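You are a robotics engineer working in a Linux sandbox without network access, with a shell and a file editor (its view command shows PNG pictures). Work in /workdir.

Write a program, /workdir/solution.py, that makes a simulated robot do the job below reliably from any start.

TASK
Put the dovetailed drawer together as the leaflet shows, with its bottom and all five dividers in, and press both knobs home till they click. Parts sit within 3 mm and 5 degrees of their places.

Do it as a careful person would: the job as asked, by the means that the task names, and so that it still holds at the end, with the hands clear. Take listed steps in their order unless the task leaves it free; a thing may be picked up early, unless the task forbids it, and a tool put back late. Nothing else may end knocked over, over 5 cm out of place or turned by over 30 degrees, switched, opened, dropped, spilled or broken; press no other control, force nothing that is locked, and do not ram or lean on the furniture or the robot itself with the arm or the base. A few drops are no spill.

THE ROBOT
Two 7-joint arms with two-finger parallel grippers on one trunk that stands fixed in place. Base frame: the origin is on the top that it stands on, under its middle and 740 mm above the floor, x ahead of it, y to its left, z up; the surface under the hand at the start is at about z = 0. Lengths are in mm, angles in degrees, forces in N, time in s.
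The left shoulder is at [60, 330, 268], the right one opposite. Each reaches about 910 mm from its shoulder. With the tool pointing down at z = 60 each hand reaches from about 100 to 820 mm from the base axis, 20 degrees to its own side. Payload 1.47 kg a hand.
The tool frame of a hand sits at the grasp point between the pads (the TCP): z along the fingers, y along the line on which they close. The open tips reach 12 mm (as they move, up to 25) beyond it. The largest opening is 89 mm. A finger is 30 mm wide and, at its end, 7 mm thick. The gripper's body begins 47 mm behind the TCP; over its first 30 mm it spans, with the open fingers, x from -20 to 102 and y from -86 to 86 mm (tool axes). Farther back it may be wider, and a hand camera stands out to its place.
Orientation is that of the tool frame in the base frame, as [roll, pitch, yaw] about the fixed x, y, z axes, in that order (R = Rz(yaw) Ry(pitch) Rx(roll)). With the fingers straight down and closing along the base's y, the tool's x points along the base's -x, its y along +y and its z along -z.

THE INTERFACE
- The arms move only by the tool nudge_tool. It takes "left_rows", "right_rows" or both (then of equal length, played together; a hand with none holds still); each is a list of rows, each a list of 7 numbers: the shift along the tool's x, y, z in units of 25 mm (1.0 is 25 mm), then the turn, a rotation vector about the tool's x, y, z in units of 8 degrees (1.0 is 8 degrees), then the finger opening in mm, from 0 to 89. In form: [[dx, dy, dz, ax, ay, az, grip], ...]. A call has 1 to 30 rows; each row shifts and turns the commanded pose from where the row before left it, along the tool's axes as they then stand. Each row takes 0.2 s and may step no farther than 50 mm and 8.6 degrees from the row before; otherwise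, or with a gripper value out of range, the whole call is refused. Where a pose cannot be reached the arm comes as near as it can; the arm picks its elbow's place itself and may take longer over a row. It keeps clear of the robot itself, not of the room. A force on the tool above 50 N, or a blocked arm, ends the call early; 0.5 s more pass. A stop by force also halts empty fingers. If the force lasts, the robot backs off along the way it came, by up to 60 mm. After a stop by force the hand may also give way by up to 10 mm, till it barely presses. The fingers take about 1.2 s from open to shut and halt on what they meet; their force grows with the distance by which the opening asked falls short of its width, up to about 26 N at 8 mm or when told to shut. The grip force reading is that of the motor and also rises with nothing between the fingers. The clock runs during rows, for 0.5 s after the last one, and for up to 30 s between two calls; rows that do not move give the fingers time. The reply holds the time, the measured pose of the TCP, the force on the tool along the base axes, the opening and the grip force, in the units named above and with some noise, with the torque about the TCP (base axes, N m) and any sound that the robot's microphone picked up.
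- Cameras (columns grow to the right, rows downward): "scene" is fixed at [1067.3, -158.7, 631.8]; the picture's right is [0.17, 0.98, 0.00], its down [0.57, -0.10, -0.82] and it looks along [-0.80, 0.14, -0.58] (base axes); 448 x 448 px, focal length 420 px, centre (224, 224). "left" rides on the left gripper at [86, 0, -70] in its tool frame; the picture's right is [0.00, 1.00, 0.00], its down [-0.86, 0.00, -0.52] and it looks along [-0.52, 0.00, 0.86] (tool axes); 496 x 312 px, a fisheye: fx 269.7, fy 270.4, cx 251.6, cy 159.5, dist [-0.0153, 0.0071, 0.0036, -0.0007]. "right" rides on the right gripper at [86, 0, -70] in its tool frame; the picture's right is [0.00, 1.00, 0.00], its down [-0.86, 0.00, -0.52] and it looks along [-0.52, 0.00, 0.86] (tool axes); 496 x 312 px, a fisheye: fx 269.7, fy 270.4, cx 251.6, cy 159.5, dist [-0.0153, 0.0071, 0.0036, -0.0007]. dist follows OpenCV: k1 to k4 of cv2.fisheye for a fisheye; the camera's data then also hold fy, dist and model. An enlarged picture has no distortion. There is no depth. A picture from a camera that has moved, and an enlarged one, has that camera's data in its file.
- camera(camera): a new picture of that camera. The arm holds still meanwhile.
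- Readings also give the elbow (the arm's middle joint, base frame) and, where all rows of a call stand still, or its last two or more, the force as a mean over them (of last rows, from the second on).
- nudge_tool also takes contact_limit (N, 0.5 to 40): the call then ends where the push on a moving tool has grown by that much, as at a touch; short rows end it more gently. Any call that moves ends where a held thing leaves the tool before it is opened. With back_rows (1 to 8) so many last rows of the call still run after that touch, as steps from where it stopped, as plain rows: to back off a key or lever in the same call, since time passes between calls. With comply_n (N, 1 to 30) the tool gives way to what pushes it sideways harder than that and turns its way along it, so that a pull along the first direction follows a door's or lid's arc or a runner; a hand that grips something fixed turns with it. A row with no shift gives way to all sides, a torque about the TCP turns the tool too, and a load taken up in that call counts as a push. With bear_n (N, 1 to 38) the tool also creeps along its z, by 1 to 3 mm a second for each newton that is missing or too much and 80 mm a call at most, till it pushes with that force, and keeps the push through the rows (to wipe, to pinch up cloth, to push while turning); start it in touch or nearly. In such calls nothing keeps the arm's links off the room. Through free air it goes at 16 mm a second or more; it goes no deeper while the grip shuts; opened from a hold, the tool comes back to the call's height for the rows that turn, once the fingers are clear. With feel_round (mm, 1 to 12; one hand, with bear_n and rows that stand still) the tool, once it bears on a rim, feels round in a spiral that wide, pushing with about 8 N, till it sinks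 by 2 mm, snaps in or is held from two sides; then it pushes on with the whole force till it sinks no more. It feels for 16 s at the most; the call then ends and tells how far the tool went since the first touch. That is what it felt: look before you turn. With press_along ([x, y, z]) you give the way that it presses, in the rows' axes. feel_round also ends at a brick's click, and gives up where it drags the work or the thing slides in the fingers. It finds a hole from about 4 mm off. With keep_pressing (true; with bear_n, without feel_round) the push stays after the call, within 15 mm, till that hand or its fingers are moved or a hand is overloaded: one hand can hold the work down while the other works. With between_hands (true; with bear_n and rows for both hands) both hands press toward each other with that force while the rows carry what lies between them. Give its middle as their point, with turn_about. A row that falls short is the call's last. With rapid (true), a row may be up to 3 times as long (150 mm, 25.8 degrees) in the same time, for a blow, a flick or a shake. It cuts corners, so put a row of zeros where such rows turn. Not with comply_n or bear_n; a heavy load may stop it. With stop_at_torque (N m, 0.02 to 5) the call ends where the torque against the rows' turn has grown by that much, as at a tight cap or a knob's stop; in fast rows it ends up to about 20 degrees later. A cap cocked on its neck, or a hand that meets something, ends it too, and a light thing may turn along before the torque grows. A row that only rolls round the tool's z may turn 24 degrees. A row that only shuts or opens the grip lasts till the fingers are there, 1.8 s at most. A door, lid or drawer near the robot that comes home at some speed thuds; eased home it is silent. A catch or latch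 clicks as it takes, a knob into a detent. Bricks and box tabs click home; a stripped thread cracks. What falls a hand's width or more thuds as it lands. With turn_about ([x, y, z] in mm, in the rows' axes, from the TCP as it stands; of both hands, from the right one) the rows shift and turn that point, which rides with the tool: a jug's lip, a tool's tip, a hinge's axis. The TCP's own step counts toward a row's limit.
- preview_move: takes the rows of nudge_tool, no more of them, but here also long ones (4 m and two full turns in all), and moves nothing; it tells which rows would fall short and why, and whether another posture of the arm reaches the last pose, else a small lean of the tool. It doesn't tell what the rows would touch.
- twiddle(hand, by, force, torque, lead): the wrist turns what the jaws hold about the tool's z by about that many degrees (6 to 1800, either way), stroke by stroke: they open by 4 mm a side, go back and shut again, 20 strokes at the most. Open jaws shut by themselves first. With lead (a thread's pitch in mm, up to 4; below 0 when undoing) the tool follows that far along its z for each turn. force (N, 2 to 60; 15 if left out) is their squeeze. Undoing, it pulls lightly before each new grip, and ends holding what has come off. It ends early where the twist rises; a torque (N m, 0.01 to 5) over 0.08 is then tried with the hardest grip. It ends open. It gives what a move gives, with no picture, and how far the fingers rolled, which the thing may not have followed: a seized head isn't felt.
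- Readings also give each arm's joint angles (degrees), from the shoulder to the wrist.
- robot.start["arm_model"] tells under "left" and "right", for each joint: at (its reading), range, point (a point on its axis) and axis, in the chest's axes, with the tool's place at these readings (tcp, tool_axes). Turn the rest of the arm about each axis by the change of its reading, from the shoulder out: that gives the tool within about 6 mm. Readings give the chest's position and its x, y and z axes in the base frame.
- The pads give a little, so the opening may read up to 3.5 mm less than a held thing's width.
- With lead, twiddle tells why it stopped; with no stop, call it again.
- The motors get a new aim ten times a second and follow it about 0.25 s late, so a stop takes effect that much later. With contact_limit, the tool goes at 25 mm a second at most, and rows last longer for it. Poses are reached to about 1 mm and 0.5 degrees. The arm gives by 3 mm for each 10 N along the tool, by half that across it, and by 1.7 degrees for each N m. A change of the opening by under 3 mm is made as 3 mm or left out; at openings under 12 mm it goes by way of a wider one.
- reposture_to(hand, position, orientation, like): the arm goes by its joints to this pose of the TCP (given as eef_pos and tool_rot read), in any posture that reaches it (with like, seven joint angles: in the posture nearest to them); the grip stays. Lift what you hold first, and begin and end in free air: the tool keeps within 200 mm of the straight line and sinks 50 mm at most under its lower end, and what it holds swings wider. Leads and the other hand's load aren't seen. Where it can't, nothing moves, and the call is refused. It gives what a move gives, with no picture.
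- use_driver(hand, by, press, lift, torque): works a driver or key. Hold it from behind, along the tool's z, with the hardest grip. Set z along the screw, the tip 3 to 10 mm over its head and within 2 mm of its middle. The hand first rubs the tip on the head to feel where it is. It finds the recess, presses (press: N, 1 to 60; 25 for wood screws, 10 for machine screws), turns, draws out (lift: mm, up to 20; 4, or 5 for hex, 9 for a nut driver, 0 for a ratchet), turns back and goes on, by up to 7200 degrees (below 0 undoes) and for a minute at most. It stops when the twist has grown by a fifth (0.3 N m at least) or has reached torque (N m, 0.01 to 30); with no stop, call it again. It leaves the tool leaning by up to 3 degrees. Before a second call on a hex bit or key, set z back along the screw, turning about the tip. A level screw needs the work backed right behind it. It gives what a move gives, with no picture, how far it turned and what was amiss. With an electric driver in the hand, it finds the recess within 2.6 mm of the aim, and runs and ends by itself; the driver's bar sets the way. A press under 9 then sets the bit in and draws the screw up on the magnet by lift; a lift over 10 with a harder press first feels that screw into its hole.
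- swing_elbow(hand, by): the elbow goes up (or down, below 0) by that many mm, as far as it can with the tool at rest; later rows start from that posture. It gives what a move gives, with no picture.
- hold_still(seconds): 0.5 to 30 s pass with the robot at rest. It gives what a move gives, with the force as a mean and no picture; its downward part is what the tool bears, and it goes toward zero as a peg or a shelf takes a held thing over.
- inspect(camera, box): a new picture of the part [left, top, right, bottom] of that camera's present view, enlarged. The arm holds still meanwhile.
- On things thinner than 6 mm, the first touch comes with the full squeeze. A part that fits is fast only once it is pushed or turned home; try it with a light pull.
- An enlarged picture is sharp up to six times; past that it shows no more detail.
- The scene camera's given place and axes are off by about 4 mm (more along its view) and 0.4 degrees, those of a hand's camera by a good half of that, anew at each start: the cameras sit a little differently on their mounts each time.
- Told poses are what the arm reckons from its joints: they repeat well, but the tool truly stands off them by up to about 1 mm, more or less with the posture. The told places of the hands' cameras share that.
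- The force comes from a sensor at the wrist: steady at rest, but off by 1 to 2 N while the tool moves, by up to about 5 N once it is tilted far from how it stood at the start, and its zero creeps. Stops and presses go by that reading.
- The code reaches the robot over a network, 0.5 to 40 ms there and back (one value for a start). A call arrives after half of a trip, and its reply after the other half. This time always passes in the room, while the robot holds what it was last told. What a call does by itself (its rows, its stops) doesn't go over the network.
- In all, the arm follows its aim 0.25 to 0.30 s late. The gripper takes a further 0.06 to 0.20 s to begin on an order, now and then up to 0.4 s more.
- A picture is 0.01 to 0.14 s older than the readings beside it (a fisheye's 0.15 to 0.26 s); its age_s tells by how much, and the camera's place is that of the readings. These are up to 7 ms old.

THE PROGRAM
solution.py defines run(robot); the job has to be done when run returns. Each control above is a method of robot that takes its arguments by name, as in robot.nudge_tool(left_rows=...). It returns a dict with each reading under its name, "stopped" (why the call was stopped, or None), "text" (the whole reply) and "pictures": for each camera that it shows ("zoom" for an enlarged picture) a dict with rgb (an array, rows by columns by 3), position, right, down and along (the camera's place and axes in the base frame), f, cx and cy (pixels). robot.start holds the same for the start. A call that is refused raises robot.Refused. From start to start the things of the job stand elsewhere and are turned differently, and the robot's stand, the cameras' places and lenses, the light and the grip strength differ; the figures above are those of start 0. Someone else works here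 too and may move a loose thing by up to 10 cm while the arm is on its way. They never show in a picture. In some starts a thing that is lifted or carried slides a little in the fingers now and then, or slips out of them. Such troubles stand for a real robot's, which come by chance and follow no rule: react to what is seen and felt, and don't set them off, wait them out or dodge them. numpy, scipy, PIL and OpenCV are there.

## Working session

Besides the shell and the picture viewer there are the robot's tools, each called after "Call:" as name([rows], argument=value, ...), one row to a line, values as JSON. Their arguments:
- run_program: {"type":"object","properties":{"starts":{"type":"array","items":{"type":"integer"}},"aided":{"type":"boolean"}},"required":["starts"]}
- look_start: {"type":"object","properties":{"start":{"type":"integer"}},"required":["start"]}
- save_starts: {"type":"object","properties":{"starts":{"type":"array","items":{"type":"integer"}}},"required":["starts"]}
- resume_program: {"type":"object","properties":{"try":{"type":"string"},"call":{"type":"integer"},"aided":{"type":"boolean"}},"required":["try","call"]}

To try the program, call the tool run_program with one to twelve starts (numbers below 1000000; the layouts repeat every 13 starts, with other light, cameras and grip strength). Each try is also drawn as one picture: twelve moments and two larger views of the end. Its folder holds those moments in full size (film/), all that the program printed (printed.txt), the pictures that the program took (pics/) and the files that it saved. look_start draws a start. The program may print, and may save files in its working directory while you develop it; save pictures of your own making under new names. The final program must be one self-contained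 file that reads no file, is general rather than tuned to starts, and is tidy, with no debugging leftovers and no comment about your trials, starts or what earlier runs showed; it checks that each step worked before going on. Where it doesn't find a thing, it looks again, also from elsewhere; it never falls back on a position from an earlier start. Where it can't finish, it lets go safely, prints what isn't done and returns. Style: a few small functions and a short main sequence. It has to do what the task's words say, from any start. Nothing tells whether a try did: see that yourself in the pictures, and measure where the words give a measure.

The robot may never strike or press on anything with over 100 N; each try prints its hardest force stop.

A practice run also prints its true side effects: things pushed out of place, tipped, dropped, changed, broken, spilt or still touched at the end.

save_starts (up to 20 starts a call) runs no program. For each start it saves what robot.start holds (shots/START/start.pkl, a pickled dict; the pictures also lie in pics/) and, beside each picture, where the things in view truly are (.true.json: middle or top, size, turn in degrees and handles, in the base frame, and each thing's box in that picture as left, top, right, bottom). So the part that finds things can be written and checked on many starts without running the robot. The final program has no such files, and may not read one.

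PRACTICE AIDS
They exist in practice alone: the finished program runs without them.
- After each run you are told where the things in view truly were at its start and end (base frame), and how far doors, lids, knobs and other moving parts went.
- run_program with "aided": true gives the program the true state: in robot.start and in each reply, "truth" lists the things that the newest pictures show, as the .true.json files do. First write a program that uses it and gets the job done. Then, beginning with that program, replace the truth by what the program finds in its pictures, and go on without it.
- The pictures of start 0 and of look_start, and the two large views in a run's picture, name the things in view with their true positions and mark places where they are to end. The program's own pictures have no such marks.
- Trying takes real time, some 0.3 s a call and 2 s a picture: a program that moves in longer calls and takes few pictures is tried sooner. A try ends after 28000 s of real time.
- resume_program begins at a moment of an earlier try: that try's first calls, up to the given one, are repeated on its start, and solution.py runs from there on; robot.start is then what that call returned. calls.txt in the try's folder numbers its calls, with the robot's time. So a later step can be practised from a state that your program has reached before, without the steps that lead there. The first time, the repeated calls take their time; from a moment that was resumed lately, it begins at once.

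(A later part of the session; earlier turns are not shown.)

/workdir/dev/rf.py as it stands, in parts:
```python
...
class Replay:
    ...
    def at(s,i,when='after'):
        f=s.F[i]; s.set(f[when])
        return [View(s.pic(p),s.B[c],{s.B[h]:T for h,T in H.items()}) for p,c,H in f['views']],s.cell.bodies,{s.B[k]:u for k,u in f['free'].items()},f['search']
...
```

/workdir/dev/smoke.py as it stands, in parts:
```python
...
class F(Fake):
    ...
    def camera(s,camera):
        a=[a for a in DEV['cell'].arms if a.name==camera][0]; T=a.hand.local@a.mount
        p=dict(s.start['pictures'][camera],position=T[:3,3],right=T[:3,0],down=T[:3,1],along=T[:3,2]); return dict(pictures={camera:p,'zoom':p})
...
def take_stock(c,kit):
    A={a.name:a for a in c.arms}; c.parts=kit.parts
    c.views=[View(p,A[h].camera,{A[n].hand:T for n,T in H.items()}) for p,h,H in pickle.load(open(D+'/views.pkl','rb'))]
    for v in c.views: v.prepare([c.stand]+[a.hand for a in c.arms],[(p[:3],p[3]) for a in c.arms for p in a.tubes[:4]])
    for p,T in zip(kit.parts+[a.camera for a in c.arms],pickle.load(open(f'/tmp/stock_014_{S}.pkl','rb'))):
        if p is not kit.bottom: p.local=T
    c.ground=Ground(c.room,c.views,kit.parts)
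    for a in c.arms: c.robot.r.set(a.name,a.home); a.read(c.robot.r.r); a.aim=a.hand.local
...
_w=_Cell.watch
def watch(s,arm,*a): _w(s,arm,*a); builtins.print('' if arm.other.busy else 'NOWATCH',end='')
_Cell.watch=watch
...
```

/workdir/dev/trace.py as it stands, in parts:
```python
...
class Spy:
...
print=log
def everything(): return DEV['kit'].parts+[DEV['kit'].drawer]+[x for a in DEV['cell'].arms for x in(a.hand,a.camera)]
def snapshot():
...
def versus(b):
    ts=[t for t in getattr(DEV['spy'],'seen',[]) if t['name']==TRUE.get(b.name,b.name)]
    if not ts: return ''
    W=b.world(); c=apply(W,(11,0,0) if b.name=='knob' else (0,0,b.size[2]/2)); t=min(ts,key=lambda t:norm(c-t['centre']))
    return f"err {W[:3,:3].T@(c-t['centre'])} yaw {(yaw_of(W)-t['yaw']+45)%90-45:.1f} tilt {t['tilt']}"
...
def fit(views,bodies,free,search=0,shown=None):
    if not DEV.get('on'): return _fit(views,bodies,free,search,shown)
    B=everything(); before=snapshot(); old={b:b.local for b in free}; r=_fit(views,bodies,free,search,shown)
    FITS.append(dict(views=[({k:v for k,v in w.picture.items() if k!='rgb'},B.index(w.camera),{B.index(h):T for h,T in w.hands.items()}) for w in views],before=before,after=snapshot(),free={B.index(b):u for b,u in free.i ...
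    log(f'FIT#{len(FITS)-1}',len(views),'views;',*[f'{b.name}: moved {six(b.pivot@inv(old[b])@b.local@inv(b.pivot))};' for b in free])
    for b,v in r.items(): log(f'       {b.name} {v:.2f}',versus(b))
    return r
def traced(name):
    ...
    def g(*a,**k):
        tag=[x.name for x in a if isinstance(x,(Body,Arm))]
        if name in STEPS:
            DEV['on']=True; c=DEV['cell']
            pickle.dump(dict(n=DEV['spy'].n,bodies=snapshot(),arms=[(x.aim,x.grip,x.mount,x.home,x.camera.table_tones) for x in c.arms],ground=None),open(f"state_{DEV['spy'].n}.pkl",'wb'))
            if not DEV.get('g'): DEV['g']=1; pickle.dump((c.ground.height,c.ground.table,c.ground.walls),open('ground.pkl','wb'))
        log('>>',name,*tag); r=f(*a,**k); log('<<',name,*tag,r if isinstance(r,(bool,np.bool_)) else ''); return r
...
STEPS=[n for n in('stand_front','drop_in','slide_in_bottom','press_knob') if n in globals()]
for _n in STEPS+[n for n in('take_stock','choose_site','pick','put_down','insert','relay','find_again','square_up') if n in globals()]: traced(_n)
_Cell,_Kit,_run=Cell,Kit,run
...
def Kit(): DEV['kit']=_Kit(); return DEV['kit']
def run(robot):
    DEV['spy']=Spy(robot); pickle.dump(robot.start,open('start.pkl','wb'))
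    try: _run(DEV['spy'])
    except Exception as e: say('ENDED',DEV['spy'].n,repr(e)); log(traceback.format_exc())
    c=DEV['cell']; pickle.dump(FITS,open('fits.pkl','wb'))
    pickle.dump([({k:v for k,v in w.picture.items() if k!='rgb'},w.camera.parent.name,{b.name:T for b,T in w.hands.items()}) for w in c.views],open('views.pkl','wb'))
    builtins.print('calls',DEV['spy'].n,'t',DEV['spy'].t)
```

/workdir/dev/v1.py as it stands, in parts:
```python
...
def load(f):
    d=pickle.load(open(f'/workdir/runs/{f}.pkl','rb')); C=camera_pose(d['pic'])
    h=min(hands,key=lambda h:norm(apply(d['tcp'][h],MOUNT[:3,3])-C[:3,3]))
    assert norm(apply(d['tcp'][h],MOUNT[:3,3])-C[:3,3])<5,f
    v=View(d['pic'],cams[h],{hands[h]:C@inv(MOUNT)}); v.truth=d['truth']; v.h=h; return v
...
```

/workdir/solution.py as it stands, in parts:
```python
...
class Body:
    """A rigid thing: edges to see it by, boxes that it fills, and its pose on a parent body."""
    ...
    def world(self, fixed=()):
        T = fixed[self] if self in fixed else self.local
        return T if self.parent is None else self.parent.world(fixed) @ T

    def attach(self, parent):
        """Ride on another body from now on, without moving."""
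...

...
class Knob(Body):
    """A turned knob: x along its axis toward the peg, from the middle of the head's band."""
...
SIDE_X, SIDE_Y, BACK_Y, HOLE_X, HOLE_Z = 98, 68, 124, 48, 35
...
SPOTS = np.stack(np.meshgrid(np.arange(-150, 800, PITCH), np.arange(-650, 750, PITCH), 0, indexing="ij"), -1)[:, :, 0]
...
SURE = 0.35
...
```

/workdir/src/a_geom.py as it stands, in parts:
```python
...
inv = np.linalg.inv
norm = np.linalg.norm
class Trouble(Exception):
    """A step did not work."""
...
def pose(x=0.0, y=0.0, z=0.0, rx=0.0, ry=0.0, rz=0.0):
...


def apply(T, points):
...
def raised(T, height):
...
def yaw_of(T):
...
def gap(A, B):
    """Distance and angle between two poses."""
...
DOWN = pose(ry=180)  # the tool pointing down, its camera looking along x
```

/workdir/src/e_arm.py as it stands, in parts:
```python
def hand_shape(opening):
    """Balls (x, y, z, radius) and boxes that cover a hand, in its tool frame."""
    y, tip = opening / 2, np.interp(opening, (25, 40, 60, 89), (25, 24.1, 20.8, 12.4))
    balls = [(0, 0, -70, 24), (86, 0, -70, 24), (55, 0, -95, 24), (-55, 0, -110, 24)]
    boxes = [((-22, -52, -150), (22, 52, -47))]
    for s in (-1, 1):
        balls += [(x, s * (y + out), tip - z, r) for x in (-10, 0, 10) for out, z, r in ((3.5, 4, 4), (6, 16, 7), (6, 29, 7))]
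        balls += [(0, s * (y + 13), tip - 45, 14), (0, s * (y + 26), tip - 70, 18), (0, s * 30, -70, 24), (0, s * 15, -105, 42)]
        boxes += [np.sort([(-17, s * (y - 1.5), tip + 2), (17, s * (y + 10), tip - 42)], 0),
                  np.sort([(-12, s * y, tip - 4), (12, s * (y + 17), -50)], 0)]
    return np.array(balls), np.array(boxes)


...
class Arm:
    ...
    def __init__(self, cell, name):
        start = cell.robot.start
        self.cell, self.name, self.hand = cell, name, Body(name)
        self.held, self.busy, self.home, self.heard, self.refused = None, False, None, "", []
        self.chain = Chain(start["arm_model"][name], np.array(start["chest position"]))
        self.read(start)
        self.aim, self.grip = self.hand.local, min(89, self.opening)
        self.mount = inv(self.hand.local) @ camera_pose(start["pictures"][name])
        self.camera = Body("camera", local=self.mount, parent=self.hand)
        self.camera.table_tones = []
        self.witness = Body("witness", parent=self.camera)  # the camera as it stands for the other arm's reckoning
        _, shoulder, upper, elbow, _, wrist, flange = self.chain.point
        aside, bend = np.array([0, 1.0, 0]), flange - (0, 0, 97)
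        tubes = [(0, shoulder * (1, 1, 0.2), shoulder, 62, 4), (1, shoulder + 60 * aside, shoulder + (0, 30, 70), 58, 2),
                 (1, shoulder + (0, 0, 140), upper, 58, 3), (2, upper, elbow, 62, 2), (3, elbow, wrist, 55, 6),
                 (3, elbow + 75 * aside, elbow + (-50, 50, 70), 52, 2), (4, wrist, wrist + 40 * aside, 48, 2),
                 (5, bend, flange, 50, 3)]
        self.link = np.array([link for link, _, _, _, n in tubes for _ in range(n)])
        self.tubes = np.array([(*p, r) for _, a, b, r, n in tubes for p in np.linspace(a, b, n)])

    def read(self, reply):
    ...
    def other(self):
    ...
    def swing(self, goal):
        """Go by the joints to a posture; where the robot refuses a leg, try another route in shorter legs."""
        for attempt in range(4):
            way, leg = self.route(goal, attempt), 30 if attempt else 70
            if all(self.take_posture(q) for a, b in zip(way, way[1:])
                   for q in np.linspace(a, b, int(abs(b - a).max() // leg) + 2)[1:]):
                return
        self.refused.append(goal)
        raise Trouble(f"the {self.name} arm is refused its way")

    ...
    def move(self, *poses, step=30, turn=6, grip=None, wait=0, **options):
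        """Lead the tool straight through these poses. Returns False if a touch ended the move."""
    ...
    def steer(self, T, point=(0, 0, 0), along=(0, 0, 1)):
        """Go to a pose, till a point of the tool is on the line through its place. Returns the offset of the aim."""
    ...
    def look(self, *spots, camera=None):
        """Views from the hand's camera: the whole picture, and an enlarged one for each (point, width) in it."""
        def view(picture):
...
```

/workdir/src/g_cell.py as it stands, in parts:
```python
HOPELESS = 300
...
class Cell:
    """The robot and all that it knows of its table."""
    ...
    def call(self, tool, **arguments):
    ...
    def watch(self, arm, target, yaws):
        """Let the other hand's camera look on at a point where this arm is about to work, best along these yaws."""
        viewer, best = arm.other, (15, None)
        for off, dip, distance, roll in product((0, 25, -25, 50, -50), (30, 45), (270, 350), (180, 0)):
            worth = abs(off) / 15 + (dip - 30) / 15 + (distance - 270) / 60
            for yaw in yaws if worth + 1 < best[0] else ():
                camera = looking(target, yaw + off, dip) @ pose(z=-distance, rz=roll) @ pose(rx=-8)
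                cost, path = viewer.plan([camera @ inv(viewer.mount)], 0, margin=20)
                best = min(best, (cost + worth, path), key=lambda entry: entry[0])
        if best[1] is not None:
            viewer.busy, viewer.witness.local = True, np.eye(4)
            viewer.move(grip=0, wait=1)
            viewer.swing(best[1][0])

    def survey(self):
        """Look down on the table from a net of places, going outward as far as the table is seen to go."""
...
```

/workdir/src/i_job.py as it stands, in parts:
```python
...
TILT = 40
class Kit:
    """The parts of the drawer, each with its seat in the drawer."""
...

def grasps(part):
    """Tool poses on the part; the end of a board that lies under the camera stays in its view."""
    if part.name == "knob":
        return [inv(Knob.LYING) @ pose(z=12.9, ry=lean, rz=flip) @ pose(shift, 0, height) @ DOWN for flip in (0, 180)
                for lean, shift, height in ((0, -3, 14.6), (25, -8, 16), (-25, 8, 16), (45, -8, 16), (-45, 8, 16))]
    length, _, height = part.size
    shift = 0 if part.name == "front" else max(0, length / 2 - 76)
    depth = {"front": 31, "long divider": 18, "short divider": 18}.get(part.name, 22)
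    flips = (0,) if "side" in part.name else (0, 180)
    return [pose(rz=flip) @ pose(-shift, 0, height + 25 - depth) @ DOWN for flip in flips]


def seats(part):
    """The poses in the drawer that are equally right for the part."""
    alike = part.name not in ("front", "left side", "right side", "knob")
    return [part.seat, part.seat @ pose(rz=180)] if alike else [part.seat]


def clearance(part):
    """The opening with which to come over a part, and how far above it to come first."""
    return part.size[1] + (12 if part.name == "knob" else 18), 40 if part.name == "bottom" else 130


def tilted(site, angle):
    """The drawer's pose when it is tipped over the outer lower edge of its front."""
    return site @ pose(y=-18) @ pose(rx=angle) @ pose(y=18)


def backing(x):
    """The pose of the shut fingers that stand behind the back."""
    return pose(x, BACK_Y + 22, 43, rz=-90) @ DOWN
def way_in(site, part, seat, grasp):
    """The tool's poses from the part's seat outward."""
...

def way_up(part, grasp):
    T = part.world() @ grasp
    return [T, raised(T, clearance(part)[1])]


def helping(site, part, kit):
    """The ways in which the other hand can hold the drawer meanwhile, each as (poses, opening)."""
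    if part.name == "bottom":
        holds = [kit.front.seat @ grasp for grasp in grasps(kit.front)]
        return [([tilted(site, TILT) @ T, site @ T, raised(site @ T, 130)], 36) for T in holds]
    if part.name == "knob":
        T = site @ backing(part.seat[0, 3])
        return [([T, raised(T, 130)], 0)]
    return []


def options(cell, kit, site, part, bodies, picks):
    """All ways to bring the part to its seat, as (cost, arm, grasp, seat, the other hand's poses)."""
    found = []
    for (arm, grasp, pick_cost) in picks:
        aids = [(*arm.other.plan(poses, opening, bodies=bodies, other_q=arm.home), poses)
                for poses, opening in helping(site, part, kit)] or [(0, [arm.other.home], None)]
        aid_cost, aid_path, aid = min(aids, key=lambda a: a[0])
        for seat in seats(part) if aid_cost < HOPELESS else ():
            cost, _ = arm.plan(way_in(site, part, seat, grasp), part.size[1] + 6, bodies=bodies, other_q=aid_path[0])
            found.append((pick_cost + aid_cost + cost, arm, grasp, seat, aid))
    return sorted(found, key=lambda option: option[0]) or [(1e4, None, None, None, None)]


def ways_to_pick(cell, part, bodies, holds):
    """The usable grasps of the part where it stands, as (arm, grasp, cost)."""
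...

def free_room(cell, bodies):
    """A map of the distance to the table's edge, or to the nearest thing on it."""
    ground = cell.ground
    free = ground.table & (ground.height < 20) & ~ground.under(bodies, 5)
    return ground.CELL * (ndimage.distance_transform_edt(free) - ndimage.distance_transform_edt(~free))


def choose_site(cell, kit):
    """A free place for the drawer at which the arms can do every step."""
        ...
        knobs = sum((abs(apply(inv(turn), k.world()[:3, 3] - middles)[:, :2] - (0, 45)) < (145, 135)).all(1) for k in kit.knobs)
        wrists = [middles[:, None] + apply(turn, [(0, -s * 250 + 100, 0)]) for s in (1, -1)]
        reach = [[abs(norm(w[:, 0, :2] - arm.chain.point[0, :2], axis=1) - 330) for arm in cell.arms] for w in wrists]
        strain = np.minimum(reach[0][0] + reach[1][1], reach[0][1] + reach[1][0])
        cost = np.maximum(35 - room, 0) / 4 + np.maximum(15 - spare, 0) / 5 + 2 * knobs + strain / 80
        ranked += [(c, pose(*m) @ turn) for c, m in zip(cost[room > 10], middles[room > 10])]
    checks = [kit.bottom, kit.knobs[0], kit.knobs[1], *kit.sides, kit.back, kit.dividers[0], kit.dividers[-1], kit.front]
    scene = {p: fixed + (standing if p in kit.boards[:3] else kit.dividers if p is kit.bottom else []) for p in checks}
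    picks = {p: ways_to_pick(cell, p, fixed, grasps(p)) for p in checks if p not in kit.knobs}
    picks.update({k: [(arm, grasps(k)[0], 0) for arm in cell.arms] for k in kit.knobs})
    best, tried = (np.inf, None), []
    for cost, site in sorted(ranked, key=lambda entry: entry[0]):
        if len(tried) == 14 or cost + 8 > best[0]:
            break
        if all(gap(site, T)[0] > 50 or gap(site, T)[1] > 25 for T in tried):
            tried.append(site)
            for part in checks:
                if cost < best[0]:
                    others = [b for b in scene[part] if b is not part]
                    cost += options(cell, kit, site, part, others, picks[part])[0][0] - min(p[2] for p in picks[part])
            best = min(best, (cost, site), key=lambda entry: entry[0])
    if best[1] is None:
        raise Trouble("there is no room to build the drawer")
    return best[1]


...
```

```bash
cd /workdir && cat > dev/ed.py <<'E'
"""editing helpers that warn instead of stopping"""
def sub(f,a,b):
    s=open(f).read()
    if a not in s: print('MISSING',f,a[:70]); return
    open(f,'w').write(s.replace(a,b,1))
def cut(f,a,b,new):
    s=open(f).read()
    if a not in s or (b and b not in s[s.index(a):]): print('MISSING',f,a[:70]); return
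    i=s.index(a); j=s.index(b,i) if b else len(s); open(f,'w').write(s[:i]+new+s[j:])
E
rm src/j_skills.py
cat > src/j_hands.py <<'E'


# ---------------------------------------------------------------- handling

IN_HAND = 2, 1, 2, 0.3, 1, 0.3


def ends(part, height=1):
    """Spots for enlarged pictures of the part's ends, at this share of its height."""
    if part.name == "knob":
        return [(apply(part.world(), (15, 0, 0)), 60)]
    length, _, top = part.size
    return [(point, 60) for point in apply(part.world(), [(x, 0, top * height) for x in (15 - length / 2, length / 2 - 15)])]


def spot(arm, part, search):
    """Measure where a loose part stands."""
    unsure = {"knob": (3, 3, 0.7, 0, 0, 10), "bottom": (3, 1.5, 0.7, 3, 0, 1)}.get(part.name, (3, 3, 0.7, 0.3, 0, 1.5))
    before, upright = part.local, part.world()[2, 2]
    if fit(arm.look(*ends(part, (1 + upright) / 2)), arm.cell.bodies, {part: unsure}, search)[part] < SURE:
        part.local = before
        raise Trouble(f"the {part.name} is not where it was")


def close_on(arm, part, hold):
    """Go the last way in to a hold, and shut the fingers on the part."""
    T = part.world() @ hold
    arm.move(T @ pose(z=-30))
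    if not arm.move(T, step=3, contact_limit=5) and gap(T, arm.hand.local)[0] > 3:
        raise Trouble(f"the fingers meet something on their way to the {part.name}")
    offset = arm.steer(T, along=T[:3, 2])
    arm.move(grip=0, wait=1)
    if abs(arm.opening - span(part, hold)) > 3.5:
        raise Trouble(f"the fingers have missed the {part.name}")
    return offset


def take(arm, part):
    """Note that the part is now between the fingers, which have centred it."""
    part.attach(arm.hand)
    across = part.local[:3, 1 + np.argmax(abs(part.local[1, 1:3]))]
    square = np.eye(4)
    square[:3, :3] = Rotation.align_vectors([(0, np.sign(across[1]), 0)], [across])[0].as_matrix()
    part.local = pose(y=-apply(square @ part.local, part.middle)[1]) @ square @ part.local
    part.pivot, arm.held = pose(z=-14) @ part.local, part


def let_go(arm, parent=None):
    part, arm.held = arm.held, None
    part.attach(parent)
    part.pivot = Knob.LYING if part.name == "knob" else pose(72, 0, -10) if "side" in part.name and parent else np.eye(4)
    arm.move(grip=arm.opening + 12, wait=1)


def pick(arm, part, hold):
    """Take the part and lift it."""
    way, opening = way_up(part, hold)
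    arm.move(grip=opening, wait=1)
    arm.cell.go(arm, way, opening)
    spot(arm, part, 8)
    arm.move(part.world() @ hold @ pose(z=-36))
    spot(arm, part, 4)
    close_on(arm, part, hold)
    take(arm, part)
    clear = arm.aim @ inv(way[0]) @ way[1]
    if not (arm.move(arm.aim @ pose(z=-25), step=6) and arm.move(clear)):
        raise Trouble(f"the {part.name} does not come up")


def put_down(arm, goal):
    """Stand the held part on the table."""
    part = arm.held
    grasp = inv(part.local)
    arm.cell.go(arm, [goal @ grasp, raised(goal @ grasp, 130)], part.size[1] + 12)
    fit(arm.look(*ends(part)), arm.cell.bodies, {part: IN_HAND}, 6)
    T = goal @ inv(part.local)
    arm.move(raised(T, 130), raised(T, 12))
    if arm.move(raised(T, -10), step=1.2, contact_limit=3):
        raise Trouble(f"the {part.name} did not meet the table")
    let_go(arm)
    part.local = goal @ pose(*(inv(goal) @ part.local)[:2, 3])
    arm.move(raised(arm.aim, 130))
    spot(arm, part, 6)


def meeting(giver, grasp):
    """The posture in which the giver best offers its part for this grasp of the other hand."""
    part, taker, best = giver.held, giver.other, (HOPELESS, None)
    inward = -90 * np.sign(giver.chain.point[0, 1])
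    for place, turn, dip, roll in product(((400, 0, 300), (330, 0, 400), (470, 0, 380)), (0, 35, -35), (0, 45), range(0, 360, 90)):
        T = pose(*place, rz=inward + turn) @ pose(ry=90 + dip) @ pose(rz=roll) @ pose(*-(part.local @ grasp)[:3, 3] / 2)
        U = T @ part.local @ grasp
        if best[0] > 3 and U[1, 2] * inward < 0 and U[2, 2] < 0.1:
            cost, path = giver.plan([T, T @ pose(z=-70)], giver.opening + 12, other_q=taker.home)
            if cost < best[0]:
                cost += taker.plan([U, U @ pose(z=-70)], part.size[1] + 18, other_q=path[0])[0]
                best = min(best, (cost, path[0]), key=lambda entry: entry[0])
    if best[1] is None:
        raise Trouble(f"the hands cannot meet with the {part.name}")
    return best[1]


def hand_over(giver, grasp):
    """Pass the held part to the other hand."""
    part, taker, cell = giver.held, giver.other, giver.cell
    giver.swing(meeting(giver, grasp))
    giver.busy, opening = True, part.size[1] + 18
    taker.move(grip=opening, wait=1)
    cell.go(taker, [part.world() @ grasp @ pose(z=z) for z in (0, -70)], opening)
    for back, search in ((70, 8), (36, 4)):
        taker.move(part.world() @ grasp @ pose(z=-back))
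        fit(taker.look(*ends(part)), cell.bodies, {part: (2, 2, 2, 0.5, 1, 0.5)}, search)
    close_on(taker, part, grasp)
    let_go(giver)
    take(taker, part)
    giver.move(giver.aim @ pose(z=-70))
    giver.busy = False
E
cat > src/k_fit.py <<'E'


# ---------------------------------------------------------------- fitting a part into the drawer

def entry(part):
    """The shift from its seat at which the part is just clear of the drawer."""
    return np.array({"bottom": (0, 147, 0), "knob": (0, -15, 0)}.get(part.name, (0, 0, 66 - part.seat[2, 3])))


def guide(kit, part, y):
    """The drawer's pose as it counts for the part at this distance from the front: the sides may splay or sag."""
    if part in kit.sides + kit.knobs:
        return kit.drawer.world()
    frames, y = [side.world() @ inv(side.seat) for side in kit.sides], np.clip(y, 0, 144)
    a, b = (apply(T, (x, y, 10)) for T, x in zip(frames, (-SIDE_X, SIDE_X)))
    weights = (1, np.inf) if part.name in ("bottom", "short divider") else (np.inf, 1)
    T = pose(*(a + b) / 2)
    T[:3, :3] = Rotation.align_vectors([b - a, frames[0][:3, 1] + frames[1][:3, 1]], np.eye(3)[:2], weights)[0].as_matrix()
    return T @ pose(0, -y, -10)


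def sight(arm, kit, search, spots=(), loose=()):
    """Measure the held part and the drawer in the same pictures, with the other hand's too if it looks on."""
    tipped, views = kit.drawer.parent is not None, arm.look(*spots)
    free = {kit.drawer: (1.5, 1.5, 1.5, 0.7, 0.4, 0.5) if tipped else (1.5, 1.5, 0.7, 0, 0, 0.5)}
    if arm.other.watching:
        free[arm.other.witness] = 1.5, 1.5, 1.5, 0.3, 0.3, 0.3
        views += arm.other.look(*spots, camera=arm.other.witness)
    for side in kit.sides:
        if side.parent is kit.drawer:
            free[side] = (0, 0, 0.7, 0.3, 1, 0.7) if tipped else (0, 0, 0, 0, 0, 0.2 if kit.back.parent is kit.drawer else 0.7)
    free.update({part: (0.5, 0.5, 2, 0, 1, 0.3) for part in loose})
    if arm.held:
        free[arm.held] = IN_HAND
    return fit(views, arm.cell.bodies, free, search)


class Insertion:
    """The line along which the held part goes into its seat; places on it count in mm before the seat."""

    def __init__(self, arm, kit, seat):
        self.arm, self.kit, self.seat, self.part = arm, kit, seat, arm.held
        self.start = norm(entry(self.part))
        self.out, self.offset = entry(self.part) / self.start, np.eye(4)

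    def tool(self, before):
        T = pose(*self.out * before) @ self.seat
        return guide(self.kit, self.part, T[1, 3]) @ T @ inv(self.part.local)

    def left(self):
        return (inv(guide(self.kit, self.part, self.seat[1, 3])) @ self.part.world() - self.seat)[:3, 3] @ self.out

    def line_up(self):
        """Stand the part just before the entry, by what the cameras see of both."""
        lead = apply(self.part.local, (29, 0, 0) if self.part.name == "knob" else (0, 0, 0))
        for search in (4, 0, 0):
            sight(self.arm, self.kit, search, ends(self.part, 0))
            T = self.tool(self.start)
            change = norm(apply(T, lead) - apply(self.arm.hand.local, lead))
            self.offset = self.arm.steer(T, lead, self.kit.drawer.world()[:3, :3] @ self.out)
            if change < 1.5 and not search:
                break

    def go(self, before, step, limit=None):
        options = {"contact_limit": limit} if limit else {}
        return self.arm.move(self.offset @ self.tool(before), step=step, **options)

    def feel(self):
        """Bear lightly where the part has caught, and go from side to side. Returns whether it has sunk."""
        caught = self.left()
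        for width in (0.8, 1.5, 2.2):
            T = self.arm.aim
            self.arm.move(*[T @ pose(y=y) for y in (width, -width, 0)], step=0.3, bear_n=3)
            print("FEEL", round(caught, 1), round(self.left(), 1), self.arm.force)
            if self.left() < caught - 2:
                return True
        return False

    def push(self):
        """Go on to the seat. Returns whether the part got there."""
        for _ in range(4):
            self.go(-8, 1.2, 5)
            print("LEFT", self.part.name, round(self.left(), 1), self.arm.force)
            if self.left() < 2 or not self.feel():
                break
        return self.left() < 2

    def slide_home(self):
        self.go(self.start + 12, 30)
        for _ in range(4):
            self.line_up()
            if self.push():
                return self.release()
            self.go(self.start, 4)
        raise Trouble(f"the {self.part.name} does not go in")

    def release(self):
        let_go(self.arm, self.kit.drawer)
        self.part.local = inv(self.kit.drawer.world()) @ guide(self.kit, self.part, self.seat[1, 3]) @ self.seat
E
cat > src/l_steps.py <<'E'


# ---------------------------------------------------------------- the steps of the leaflet

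def fetch(cell, kit, part):
    """Get the part into a hand that can bring it to its seat."""
    def plan():
        bodies = [b for b in cell.bodies if b is not part]
        return best_way(cell, kit, kit.drawer.world(), part, bodies, ways_to_pick(cell, part, bodies))

    way = plan()
    if way.cost > 30 and part.name == "knob":
        relay(cell, kit, part)
        way = plan()
    if way.arm is None:
        raise Trouble(f"no arm can bring the {part.name} to its place")
    pick(way.picker, part, way.hold)
    if way.picker is not way.arm:
        hand_over(way.picker, way.grasp)
    return way


def relay(cell, kit, knob):
    """Lay a knob at a free spot from which it can be taken to its hole."""
    site = kit.drawer.world()
    ghost = Body("site", boxes=[((-116, -75, 0), (116, 150, 62))], local=site)
    bodies, upright = [b for b in cell.bodies if b is not knob], grasps(knob)[0]
    user = best_way(cell, kit, site, knob, [cell.stand, cell.top], [(0, arm, upright) for arm in cell.arms]).arm
    spots = cell.ground.SPOTS[::4, ::4].reshape(-1, 3)
    room = cell.ground.at(free_room(cell, [p for p in cell.parts if p is not knob] + [ghost]), spots)
    order = np.argsort(np.maximum(60 - room, 0) * 10 + norm(spots - (380, 0.4 * user.chain.point[0, 1], 0), axis=1))
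    picks, best = ways_to_pick(cell, knob, bodies)[:3], (HOPELESS, None, None, None)
    for goal in (pose(*s, rz=yaw_of(site) + 90 + yaw) @ Knob.LYING for s in spots[order[:8]] for yaw in (0, 60, -60)):
        cost = lambda arm, hold: arm.plan([goal @ hold, raised(goal @ hold, 130)], 37, bodies=bodies + [ghost], other_q=arm.other.home)[0]
        if picks and best[0] > 5 + picks[0][0] and (later := cost(user, upright)) < 10:
            best = min([best] + [(later + now + cost(arm, hold), arm, hold, goal) for now, arm, hold in picks], key=lambda b: b[0])
    _, arm, hold, goal = best
    if arm is None:
        raise Trouble("a knob lies where no arm can take it")
    pick(arm, knob, hold)
    put_down(arm, goal)


def stand_front(cell, kit, front):
    site = kit.drawer.world()
    for knob in kit.knobs:
        if (abs(apply(inv(site), knob.world()[:3, 3])[:2] - (0, 45)) < (145, 135)).all():
            relay(cell, kit, knob)
    put_down(fetch(cell, kit, front).arm, site @ front.seat)
    kit.drawer.local = front.world() @ inv(front.seat)
    front.attach(kit.drawer)


def drop_in(cell, kit, part):
    way, site = fetch(cell, kit, part), kit.drawer.world()
    arm, T = way.arm, site @ way.seat
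    cell.go(arm, way_in(site, part, way.seat, inv(part.local)), part.size[1] + 6)
    sight(arm, kit, 6)
    line = Insertion(arm, kit, way.seat)
    line.go(line.start + 12, 30)
    cell.watch(arm, T[:3, 3] * (1, 1, 0) + (0, 0, 65), (yaw_of(T) + 90, yaw_of(T) - 90))
    line.slide_home()
    arm.move(raised(arm.aim, 70))
    sight(arm, kit, 4, ends(part), [part])
    arm.move(raised(arm.aim, 60))


def slide_in_bottom(cell, kit, part):
    way, site = fetch(cell, kit, part), kit.drawer.world()
    arm, holder = way.arm, way.arm.other
    grasp, path = inv(site @ kit.front.seat) @ way.aid[1], way_in(site, part, way.seat, inv(part.local))
    cell.go(arm, path, 12)
    arm.busy = True
    holder.move(grip=36, wait=1)
    cell.go(holder, way.aid, 36)
    sight(holder, kit, 5)
    site = kit.drawer.world()
    offset = close_on(holder, kit.front, grasp)
    kit.drawer.attach(holder.hand)
    holder.watching, holder.held, holder.witness.local = True, kit.drawer, np.eye(4)
    arc = [offset @ tilted(site, angle) @ kit.front.seat @ grasp for angle in range(0, TILT + 1, 2)]
    holder.move(*arc)
    for side in kit.sides:
        side.local = side.local @ inv(side.pivot) @ pose(ry=2) @ side.pivot
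    for search in (6, 3):
        sight(arm, kit, search, [(apply(side.world(), (76, 0, 25)), 80) for side in kit.sides])
    line = Insertion(arm, kit, way.seat)
    line.slide_home()
    line.go(50, 10)
    sight(arm, kit, 4, ends(part), [part])
    arm.move(*path[1:])
    holder.move(*arc[::-1])
    let_go(holder)
    kit.drawer.local, part.local = pose(*kit.drawer.local[:2, 3], rz=yaw_of(kit.drawer.local)), way.seat
    for side in kit.sides:
        side.local = side.seat
    holder.move(raised(holder.aim, 130))
    sight(holder, kit, 5)
    arm.busy = holder.watching = False


def press_knob(cell, kit, knob):
    way, site = fetch(cell, kit, knob), kit.drawer.world()
    arm, backer, path = way.arm, way.arm.other, way_in(site, knob, way.seat, inv(knob.local))
    cell.go(arm, path, 25)
    sight(arm, kit, 6)
    line = Insertion(arm, kit, way.seat)
    line.go(25, 20)
    cell.watch(arm, apply(site @ way.seat, (10, 0, 0)), (yaw_of(site) + 15, yaw_of(site) + 165))
    line.line_up()
    line.go(0, 0.7, 2.5)
    print("LEFT", round(line.left(), 1), arm.force)
    sight(arm, kit, 3, ends(knob))
    arm.busy = True
    backer.move(grip=0, wait=1)
    cell.go(backer, way.aid, 0)
    sight(backer, kit, 4)
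    T = kit.drawer.world() @ backing(way.seat[0, 3])
    backer.move(raised(T, 60) @ pose(x=4))
    backer.move(T @ pose(x=4), step=4, contact_limit=5)
    backer.steer(T)
    sight(arm, kit, 4, ends(knob))
    for before in np.arange(int(line.left()), -14, -1.0):
        line.go(before, 1)
        print("KNOB", before, round(line.left(), 1), site[:3, :3].T @ arm.force, site[:3, :3].T @ backer.force)
        if norm(arm.force) > 36:
            break
    line.go(0, 3)
    sight(arm, kit, 4, ends(knob))
    line.release()
    arm.move(*path[1:])
    backer.move(T @ pose(x=4), raised(T, 130))
    arm.busy = False
    sight(arm, kit, 4, ends(knob))


def leaflet(kit):
    """The steps in their order, each with its part."""
    return ([(stand_front, kit.front)] + [(drop_in, side) for side in kit.sides] + [(slide_in_bottom, kit.bottom)]
            + [(drop_in, part) for part in [kit.back] + kit.dividers] + [(press_knob, knob) for knob in kit.knobs])


def assemble(cell, kit):
    for step, part in leaflet(kit):
        if part.parent is not kit.drawer:
            step(cell, kit, part)


def run(robot):
    cell, kit = Cell(robot), Kit()
    take_stock(cell, kit)
    kit.drawer.local = choose_site(cell, kit)
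    assemble(cell, kit)
E
cat > build.py <<'E'
"""build.py [harness | run:call]: concatenates src/*.py (and dev harnesses) into solution.py"""
import glob,sys
s=''.join(open(f).read() for f in sorted(glob.glob('/workdir/src/[a-z]_*.py')))
for h in sys.argv[1:]: s+='\n'+(f'RESUME={h.split(":")[0]!r},{h.split(":")[1]}' if ':' in h else open(f'/workdir/dev/{h}.py').read())
open('/workdir/solution.py','w').write(s.rstrip()+'\n')
E
python3 - <<'E'
exec(open('dev/ed.py').read())
f='src/e_arm.py'
sub(f,'''def hand_shape(opening):''','''def tip_reach(opening):
    """How far the fingertips reach beyond the TCP."""
    return np.interp(opening, (25, 40, 60, 89), (25, 24.1, 20.8, 12.4))


def hand_shape(opening):''')
sub(f,'''opening / 2, np.interp(opening, (25, 40, 60, 89), (25, 24.1, 20.8, 12.4))''','opening / 2, tip_reach(opening)')
sub(f,'''self.held, self.busy, self.home, self.heard, self.refused = None, False, None, "", []''','''self.held, self.home, self.busy, self.watching, self.heard, self.refused = None, None, False, False, "", []''')
sub(f,'''another route in shorter legs."""
''','''another route in shorter legs."""
        self.watching = False
''')
f='src/g_cell.py'
sub(f,'''            viewer.busy, viewer.witness.local = True, np.eye(4)
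            viewer.move(grip=0, wait=1)
            viewer.swing(best[1][0])
''','''            viewer.move(grip=0, wait=1)
            viewer.swing(best[1][0])
            viewer.watching, viewer.witness.local = True, np.eye(4)
''')
f='src/i_job.py'
cut(f,'def grasps(part)','def seats(part)','''def grasps(part):
    """Tool poses on the part with which it can be set in; the end of a board that lies under the camera stays in view."""
    if part.name == "knob":
        return holds(part)[:1]
    length, _, height = part.size
    shift = 0 if part.name == "front" else max(0, length / 2 - 76)
    depth = {"front": 31, "long divider": 18, "short divider": 18}.get(part.name, 22)
    flips = (0,) if "side" in part.name else (0, 180)
    return [pose(rz=flip) @ pose(-shift, 0, height + 25 - depth) @ DOWN for flip in flips]


def holds(part):
    """Tool poses on the part with which it can be taken from above, as it now stands or lies."""
    if part.name == "knob":
        return [inv(Knob.LYING) @ pose(z=12.9, ry=lean, rz=flip) @ pose(shift, 0, height) @ DOWN for flip in (0, 180)
                for lean, shift, height in ((0, -3, 14.6), (25, -8, 16), (-25, 8, 16), (45, -8, 16), (-45, 8, 16))]
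    length, thickness, height = part.size
    found = grasps(part) + [pose(z=height, rx=180) @ grasp for grasp in grasps(part)]
    for end, face, flip in product((-1, 1), (90, -90), (0, 180)) if height < 80 else ():
        over = max(tip_reach(height) + 0.7 - thickness / 2, 18)
        found.append(pose(end * (length / 2 - 18), 0, height / 2, rx=face) @ pose(z=over, rz=flip) @ DOWN)
    return [hold for hold in found if (part.world() @ hold)[2, 2] < -0.68]


def span(part, hold):
    """The part's width between the fingers."""
    return part.size[1 if abs(hold[1, 1]) > 0.7 else 2]


''')
cut(f,'def clearance(part)','def tilted(','')
cut(f,'def way_up(','def helping(','''def way_up(part, hold):
    """The tool's poses from a hold to where it is free of the part, and the opening for that way."""
    T = part.world() @ hold
    return [T, T @ pose(z=-40 if part.name == "bottom" else -130)], span(part, hold) + (12 if part.name == "knob" else 18)


''')
cut(f,'def options(','def free_room(','''def ways_to_pick(cell, part, bodies):
    """The usable holds of the part where it is, as (cost, arm, hold)."""
    others = [b for b in bodies if b is not part]
    picks = [(arm.plan(*way_up(part, hold), bodies=others, other_q=arm.other.home)[0], arm, hold)
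             for arm in cell.arms for hold in holds(part)]
    return sorted((pick for pick in picks if pick[0] < HOPELESS), key=lambda pick: pick[0])


Way = namedtuple("Way", "cost picker hold arm grasp seat aid", defaults=[None] * 6)


def best_way(cell, kit, site, part, bodies, picks):
    """The cheapest way to bring the part to its seat; where the picker's hold won't do, the other hand takes over."""
    best = Way(HOPELESS)
    for (pick_cost, picker, hold), grasp in product(picks, grasps(part)):
        direct = np.allclose(hold, grasp)
        if pick_cost + 2 > best.cost or not direct and (part.name == "knob" or hold[:3, 2] @ grasp[:3, 2] > 0.5):
            continue
        arm = picker if direct else picker.other
        aids = [(*arm.other.plan(poses, opening, bodies=bodies, other_q=arm.home), poses)
                for poses, opening in helping(site, part, kit)] or [(0, [arm.other.home], None)]
        aid_cost, aid_path, aid = min(aids, key=lambda a: a[0])
        for seat in seats(part) if pick_cost + aid_cost < best.cost else ():
            cost, _ = arm.plan(way_in(site, part, seat, grasp), part.size[1] + 6, bodies=bodies, other_q=aid_path[0])
            best = min(best, Way(pick_cost + aid_cost + cost, picker, hold, arm, grasp, seat, aid), key=lambda w: w.cost)
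    return best


''')
cut(f,'    picks = {p: ways_to_pick(cell, p, fixed, grasps','    best, tried','''    picks = {p: ways_to_pick(cell, p, fixed) for p in checks if p not in kit.knobs}
    picks.update({k: [(0, arm, grasps(k)[0]) for arm in cell.arms] for k in kit.knobs})
''')
cut(f,'                if cost < best[0]:','            best = min(best, (cost, site)','''                if cost < best[0] and picks[part]:
                    others = [b for b in scene[part] if b is not part]
                    cost += best_way(cell, kit, site, part, others, picks[part]).cost - picks[part][0][0]
''')
f='dev/trace.py'
sub(f,"for x in(a.hand,a.camera)]","for x in(a.hand,a.camera,a.witness)]")
sub('dev/rf.py',"for x in(a.hand,a.camera)]","for x in(a.hand,a.camera,a.witness)]")
sub(f,"pickle.dump((c.ground.height,c.ground.table,c.ground.walls),open('ground.pkl','wb'))","pickle.dump({k:v.astype(np.float32) if v.dtype==float else v for k,v in c.ground.__dict__.items()},open('ground.pkl','wb'))")
sub(f,"'pick','put_down','insert','relay'","'pick','put_down','hand_over','meeting','relay'")
sub(f,"else (0,0,b.size[2]/2))","else b.middle)")
sub(f,"    DEV['spy']=Spy(robot); pickle.dump(robot.start,open('start.pkl','wb'))\n","""    DEV['spy']=Spy(robot)
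    if 'RESUME' in globals(): DEV['spy'].start=DEV['spy'].last=pickle.load(open(f'/workdir/runs/{RESUME[0]}/start.pkl','rb')); DEV['spy'].n=RESUME[1]
    pickle.dump(DEV['spy'].start,open('start.pkl','wb'))
""")
sub(f,"    try: _run(DEV['spy'])","    try: (resumed if 'RESUME' in globals() else _run)(DEV['spy'])")
sub(f,"def run(robot):","""def resumed(robot):
    cell,kit=Cell(robot),Kit(); cell.parts=kit.parts; D=f'/workdir/runs/{RESUME[0]}'
    S=pickle.load(open(f'{D}/state_{RESUME[1]}.pkl','rb')); B=everything()
    for b,(T,p,pv,bx) in zip(B,S['bodies']): b.local,b.parent,b.pivot=T,None if p is None else B[p],pv
    for a,s in zip(cell.arms,S['arms']): a.aim,a.grip,a.mount,a.home,a.camera.table_tones=s
    cell.ground.__dict__.update({k:v.astype(float) if v.dtype==np.float32 else v for k,v in pickle.load(open(D+'/ground.pkl','rb')).items()})
    cell.call('hold_still',seconds=0.5); assemble(cell,kit)
def run(robot):""")
sub('dev/smoke.py',"'' if arm.other.busy else","'' if arm.other.watching else")
E
grep -n "namedtuple" src/a_geom.py; python3 build.py trace && (python3 dev/smoke.py 27 > /tmp/o1 2>&1 & python3 dev/smoke.py 34 > /tmp/o2 2>&1; wait; cat /tmp/o1 /tmp/o2)
```

```text
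1:from collections import namedtuple
/workdir/solution.py:557: UserWarning: Gimbal lock detected. Setting third angle to zero since it is not possible to uniquely determine all angles.
  if all(self.take_posture(q) for a, b in zip(way, way[1:])
<string>:10: UserWarning: Gimbal lock detected. Setting third angle to zero since it is not possible to uniquely determine all angles.
<string>:18: UserWarning: Gimbal lock detected. Setting third angle to zero since it is not possible to uniquely determine all angles.
front:0ll left side:1rr right sid:0rr bottom:39lr back:1rr long divi:0rr long divi:0rr short div:0rr short div:0rr short div:0rr knob:1ll knob:1ll calls 814 t 0.0
27 site [ 303.4    1.8    0.     0.     0.  -165. ] 27s
/workdir/solution.py:557: UserWarning: Gimbal lock detected. Setting third angle to zero since it is not possible to uniquely determine all angles.
  if all(self.take_posture(q) for a, b in zip(way, way[1:])
<string>:10: UserWarning: Gimbal lock detected. Setting third angle to zero since it is not possible to uniquely determine all angles.
<string>:18: UserWarning: Gimbal lock detected. Setting third angle to zero since it is not possible to uniquely determine all angles.
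  File "/workdir/solution.py", line 1471, in g
    log('>>',name,*tag); r=f(*a,**k); log('<<',name,*tag,r if isinstance(r,(bool,np.bool_)) else ''); return r
                           ~^^^^^^^^
  File "/workdir/solution.py", line 1306, in relay
    pick(arm, knob, hold)
    ~~~~^^^^^^^^^^^^^^^^^
  File "/workdir/solution.py", line 1471, in g
    log('>>',name,*tag); r=f(*a,**k); log('<<',name,*tag,r if isinstance(r,(bool,np.bool_)) else ''); return r
                           ~^^^^^^^^
  File "/workdir/solution.py", line 1113, in pick
    close_on(arm, part, hold)
    ~~~~~~~~^^^^^^^^^^^^^^^^^
front:1ll left side:5ll right sid:1ll bottom:41lr back:0ll long divi:5ll long divi:0rr short div:3ll short div:2ll short div:0rr knob:300 knob:0ll knob:0ll knob:300 knob:1ll ENDED 777 Trouble('the fingers have missed the knob')
calls 777 t 0.0
34 site [376.6 221.8   0.    0.    0.  165. ] 28s
```

Call:
run_program(starts=[27,28,29], aided=true)

```text
start 27: the program ran to its end; ended at 335 s after 266 calls; force stops 0; side effects: none; picture: runs/023_start27/film.png
truly, at the start (base frame, mm): oak drawer front middle [238.0, -87.0, 31.0], turned -92.0 degrees; left drawer side middle [412.0, -253.0, 31.0], turned -73.0 degrees; right drawer side middle [355.0, -348.0, 31.0], turned -97.0 degrees; drawer back middle [290.0, -400.0, 25.0], turned 5.0 degrees; plywood drawer bottom middle [396.0, 201.0, 84.0], turned -61.0 degrees; long divider middle [336.0, 168.0, 32.0], turned -61.0 degrees; long divider middle [368.0, 186.0, 32.0], turned -61.0 degrees; short divider middle [242.0, 116.0, 32.0], turned -61.0 degrees; short divider middle [273.0, 134.0, 32.0], turned -61.0 degrees; short divider middle [305.0, 151.0, 32.0], turned -61.0 degrees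; walnut knob middle [109.0, -159.0, 10.0], turned -50.0 degrees; walnut knob middle [302.0, -193.0, 10.0], turned -59.0 degrees; dovetailed drawer leaflet middle [625.0, -190.0, 133.0], turned -95.0 degrees; knob block middle [235.0, -320.0, 8.0], turned -90.0 degrees; divider rack middle [320.0, 160.0, 13.0], turned -61.0 degrees
truly, at the end (base frame, mm): oak drawer front middle [302.0, 11.0, 31.0], turned -165.0 degrees; left drawer side middle [417.0, -38.0, 31.0], turned -165.0 degrees; right drawer side middle [227.0, -89.0, 31.0], turned -165.0 degrees; drawer back middle [290.0, -400.0, 25.0], turned 5.0 degrees; plywood drawer bottom middle [396.0, 201.0, 84.0], turned -61.0 degrees; long divider middle [336.0, 168.0, 32.0], turned -61.0 degrees; long divider middle [368.0, 186.0, 32.0], turned -61.0 degrees; short divider middle [242.0, 116.0, 32.0], turned -61.0 degrees; short divider middle [273.0, 134.0, 32.0], turned -61.0 degrees; short divider middle [305.0, 151.0, 32.0], turned -61.0 degrees; walnut knob middle [109.0, -159.0, 10.0], turned -50.0 degrees; walnut knob middle [302.0, -193.0, 10.0], turned -59.0 degrees; divider rack middle [320.0, 160.0, 13.0], turned -61.0 degrees; knob block middle [235.0, -320.0, 8.0], turned -90.0 degrees; dovetailed drawer leaflet middle [625.0, -190.0, 133.0], turned -95.0 degrees; cup hinge middle [365.0, 347.0, 38.0], turned -78.0 degrees
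truly, parts that move: way bar (green end pushed in: it drives in; red: o slides from -5 (shut) to 5 (open) mm: 5 at the start, 5 to 5 on the way, 5 at the end; electric cross screwdriver shaft turns from 0 (shut) to 360 (open) degrees: -0 at the start, -0 to -0 on the way, -0 at the end
ENDED 266 Trouble('no arm can bring the bottom to its place')
calls 266 t 334.9

start 28: the program ran to its end; ended at 319 s after 254 calls; force stops 0; side effects: none; picture: runs/023_start28/film.png
truly, at the start (base frame, mm): oak drawer front middle [200.0, -56.0, 31.0], turned -70.0 degrees; left drawer side middle [297.0, -239.0, 31.0], turned -102.0 degrees; right drawer side middle [342.0, -307.0, 31.0], turned -89.0 degrees; drawer back middle [287.0, -359.0, 25.0], turned 5.0 degrees; plywood drawer bottom middle [394.0, 169.0, 84.0], turned -123.0 degrees; long divider middle [336.0, 206.0, 32.0], turned -123.0 degrees; long divider middle [366.0, 187.0, 32.0], turned -123.0 degrees; short divider middle [245.0, 265.0, 32.0], turned -123.0 degrees; short divider middle [275.0, 245.0, 32.0], turned -123.0 degrees; short divider middle [306.0, 226.0, 32.0], turned -123.0 degrees; walnut knob middle [104.0, -68.0, 10.0], turned -131.0 degrees; walnut knob middle [313.0, -175.0, 10.0], turned -42.0 degrees; dovetailed drawer leaflet middle [571.0, -179.0, 133.0], turned -90.0 degrees; divider rack middle [321.0, 216.0, 13.0], turned -123.0 degrees; cup hinge middle [395.0, 397.0, 38.0], turned -99.0 degrees; cup hinge middle [315.0, 397.0, 38.0], turned -78.0 degrees
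truly, at the end (base frame, mm): oak drawer front middle [301.0, -70.0, 31.0], turned -15.0 degrees; left drawer side middle [227.0, 30.0, 31.0], turned -15.0 degrees; right drawer side middle [415.0, -20.0, 31.0], turned -14.0 degrees; drawer back middle [287.0, -359.0, 25.0], turned 5.0 degrees; plywood drawer bottom middle [394.0, 169.0, 84.0], turned -123.0 degrees; long divider middle [336.0, 206.0, 32.0], turned -123.0 degrees; long divider middle [366.0, 187.0, 32.0], turned -123.0 degrees; short divider middle [245.0, 265.0, 32.0], turned -123.0 degrees; short divider middle [275.0, 245.0, 32.0], turned -123.0 degrees; short divider middle [306.0, 226.0, 32.0], turned -123.0 degrees; walnut knob middle [104.0, -68.0, 10.0], turned -131.0 degrees; walnut knob middle [313.0, -175.0, 10.0], turned -42.0 degrees; dovetailed drawer leaflet middle [571.0, -179.0, 133.0], turned -90.0 degrees; divider rack middle [321.0, 216.0, 13.0], turned -123.0 degrees; knob block middle [185.0, -270.0, 8.0], turned -90.0 degrees; cup hinge middle [315.0, 397.0, 38.0], turned -78.0 degrees
ENDED 254 Trouble('no arm can bring the bottom to its place')
calls 254 t 318.8

start 29: the program ran to its end; ended at 140 s after 85 calls; force stops 0; side effects: none; picture: runs/023_start29/film.png
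truly, at the start (base frame, mm): oak drawer front middle [205.0, -61.0, 31.0], turned -73.0 degrees; left drawer side middle [332.0, -222.0, 31.0], turned -93.0 degrees; right drawer side middle [331.0, -275.0, 31.0], turned -85.0 degrees; drawer back middle [247.0, -353.0, 25.0], turned -1.0 degrees; plywood drawer bottom middle [339.0, 183.0, 84.0], turned -122.0 degrees; long divider middle [281.0, 220.0, 32.0], turned -122.0 degrees; long divider middle [311.0, 201.0, 32.0], turned -122.0 degrees; short divider middle [190.0, 278.0, 32.0], turned -122.0 degrees; short divider middle [220.0, 259.0, 32.0], turned -122.0 degrees; short divider middle [250.0, 239.0, 32.0], turned -122.0 degrees; walnut knob middle [464.0, -389.0, 10.0], turned 160.0 degrees; walnut knob middle [89.0, -166.0, 10.0], turned -68.0 degrees; dovetailed drawer leaflet middle [548.0, -75.0, 133.0], turned -98.0 degrees; divider rack middle [266.0, 230.0, 13.0], turned -122.0 degrees; knob block middle [185.0, -270.0, 8.0], turned -90.0 degrees; cup hinge middle [395.0, 397.0, 38.0], turned -99.0 degrees
truly, at the end (base frame, mm): oak drawer front middle [205.0, -61.0, 31.0], turned -73.0 degrees; left drawer side middle [332.0, -222.0, 31.0], turned -93.0 degrees; right drawer side middle [331.0, -275.0, 31.0], turned -85.0 degrees; drawer back middle [247.0, -353.0, 25.0], turned -1.0 degrees; plywood drawer bottom middle [339.0, 183.0, 84.0], turned -122.0 degrees; long divider middle [281.0, 220.0, 32.0], turned -122.0 degrees; long divider middle [311.0, 201.0, 32.0], turned -122.0 degrees; short divider middle [190.0, 278.0, 32.0], turned -122.0 degrees; short divider middle [220.0, 259.0, 32.0], turned -122.0 degrees; short divider middle [250.0, 239.0, 32.0], turned -122.0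 degrees; walnut knob middle [464.0, -389.0, 10.0], turned 160.0 degrees; walnut knob middle [89.0, -166.0, 10.0], turned -68.0 degrees; knob block middle [185.0, -270.0, 8.0], turned -90.0 degrees; dovetailed drawer leaflet middle [548.0, -75.0, 133.0], turned -98.0 degrees; cup hinge middle [315.0, 397.0, 38.0], turned -78.0 degrees; cup hinge middle [395.0, 397.0, 38.0], turned -99.0 degrees
truly, parts that move: way bar (green end pushed in: it drives in; red: o slides from -5 (shut) to 5 (open) mm: 5 at the start, 5 to 5 on the way, 5 at the end
ENDED 85 Trouble('the front is not where it was')
calls 85 t 139.6
```

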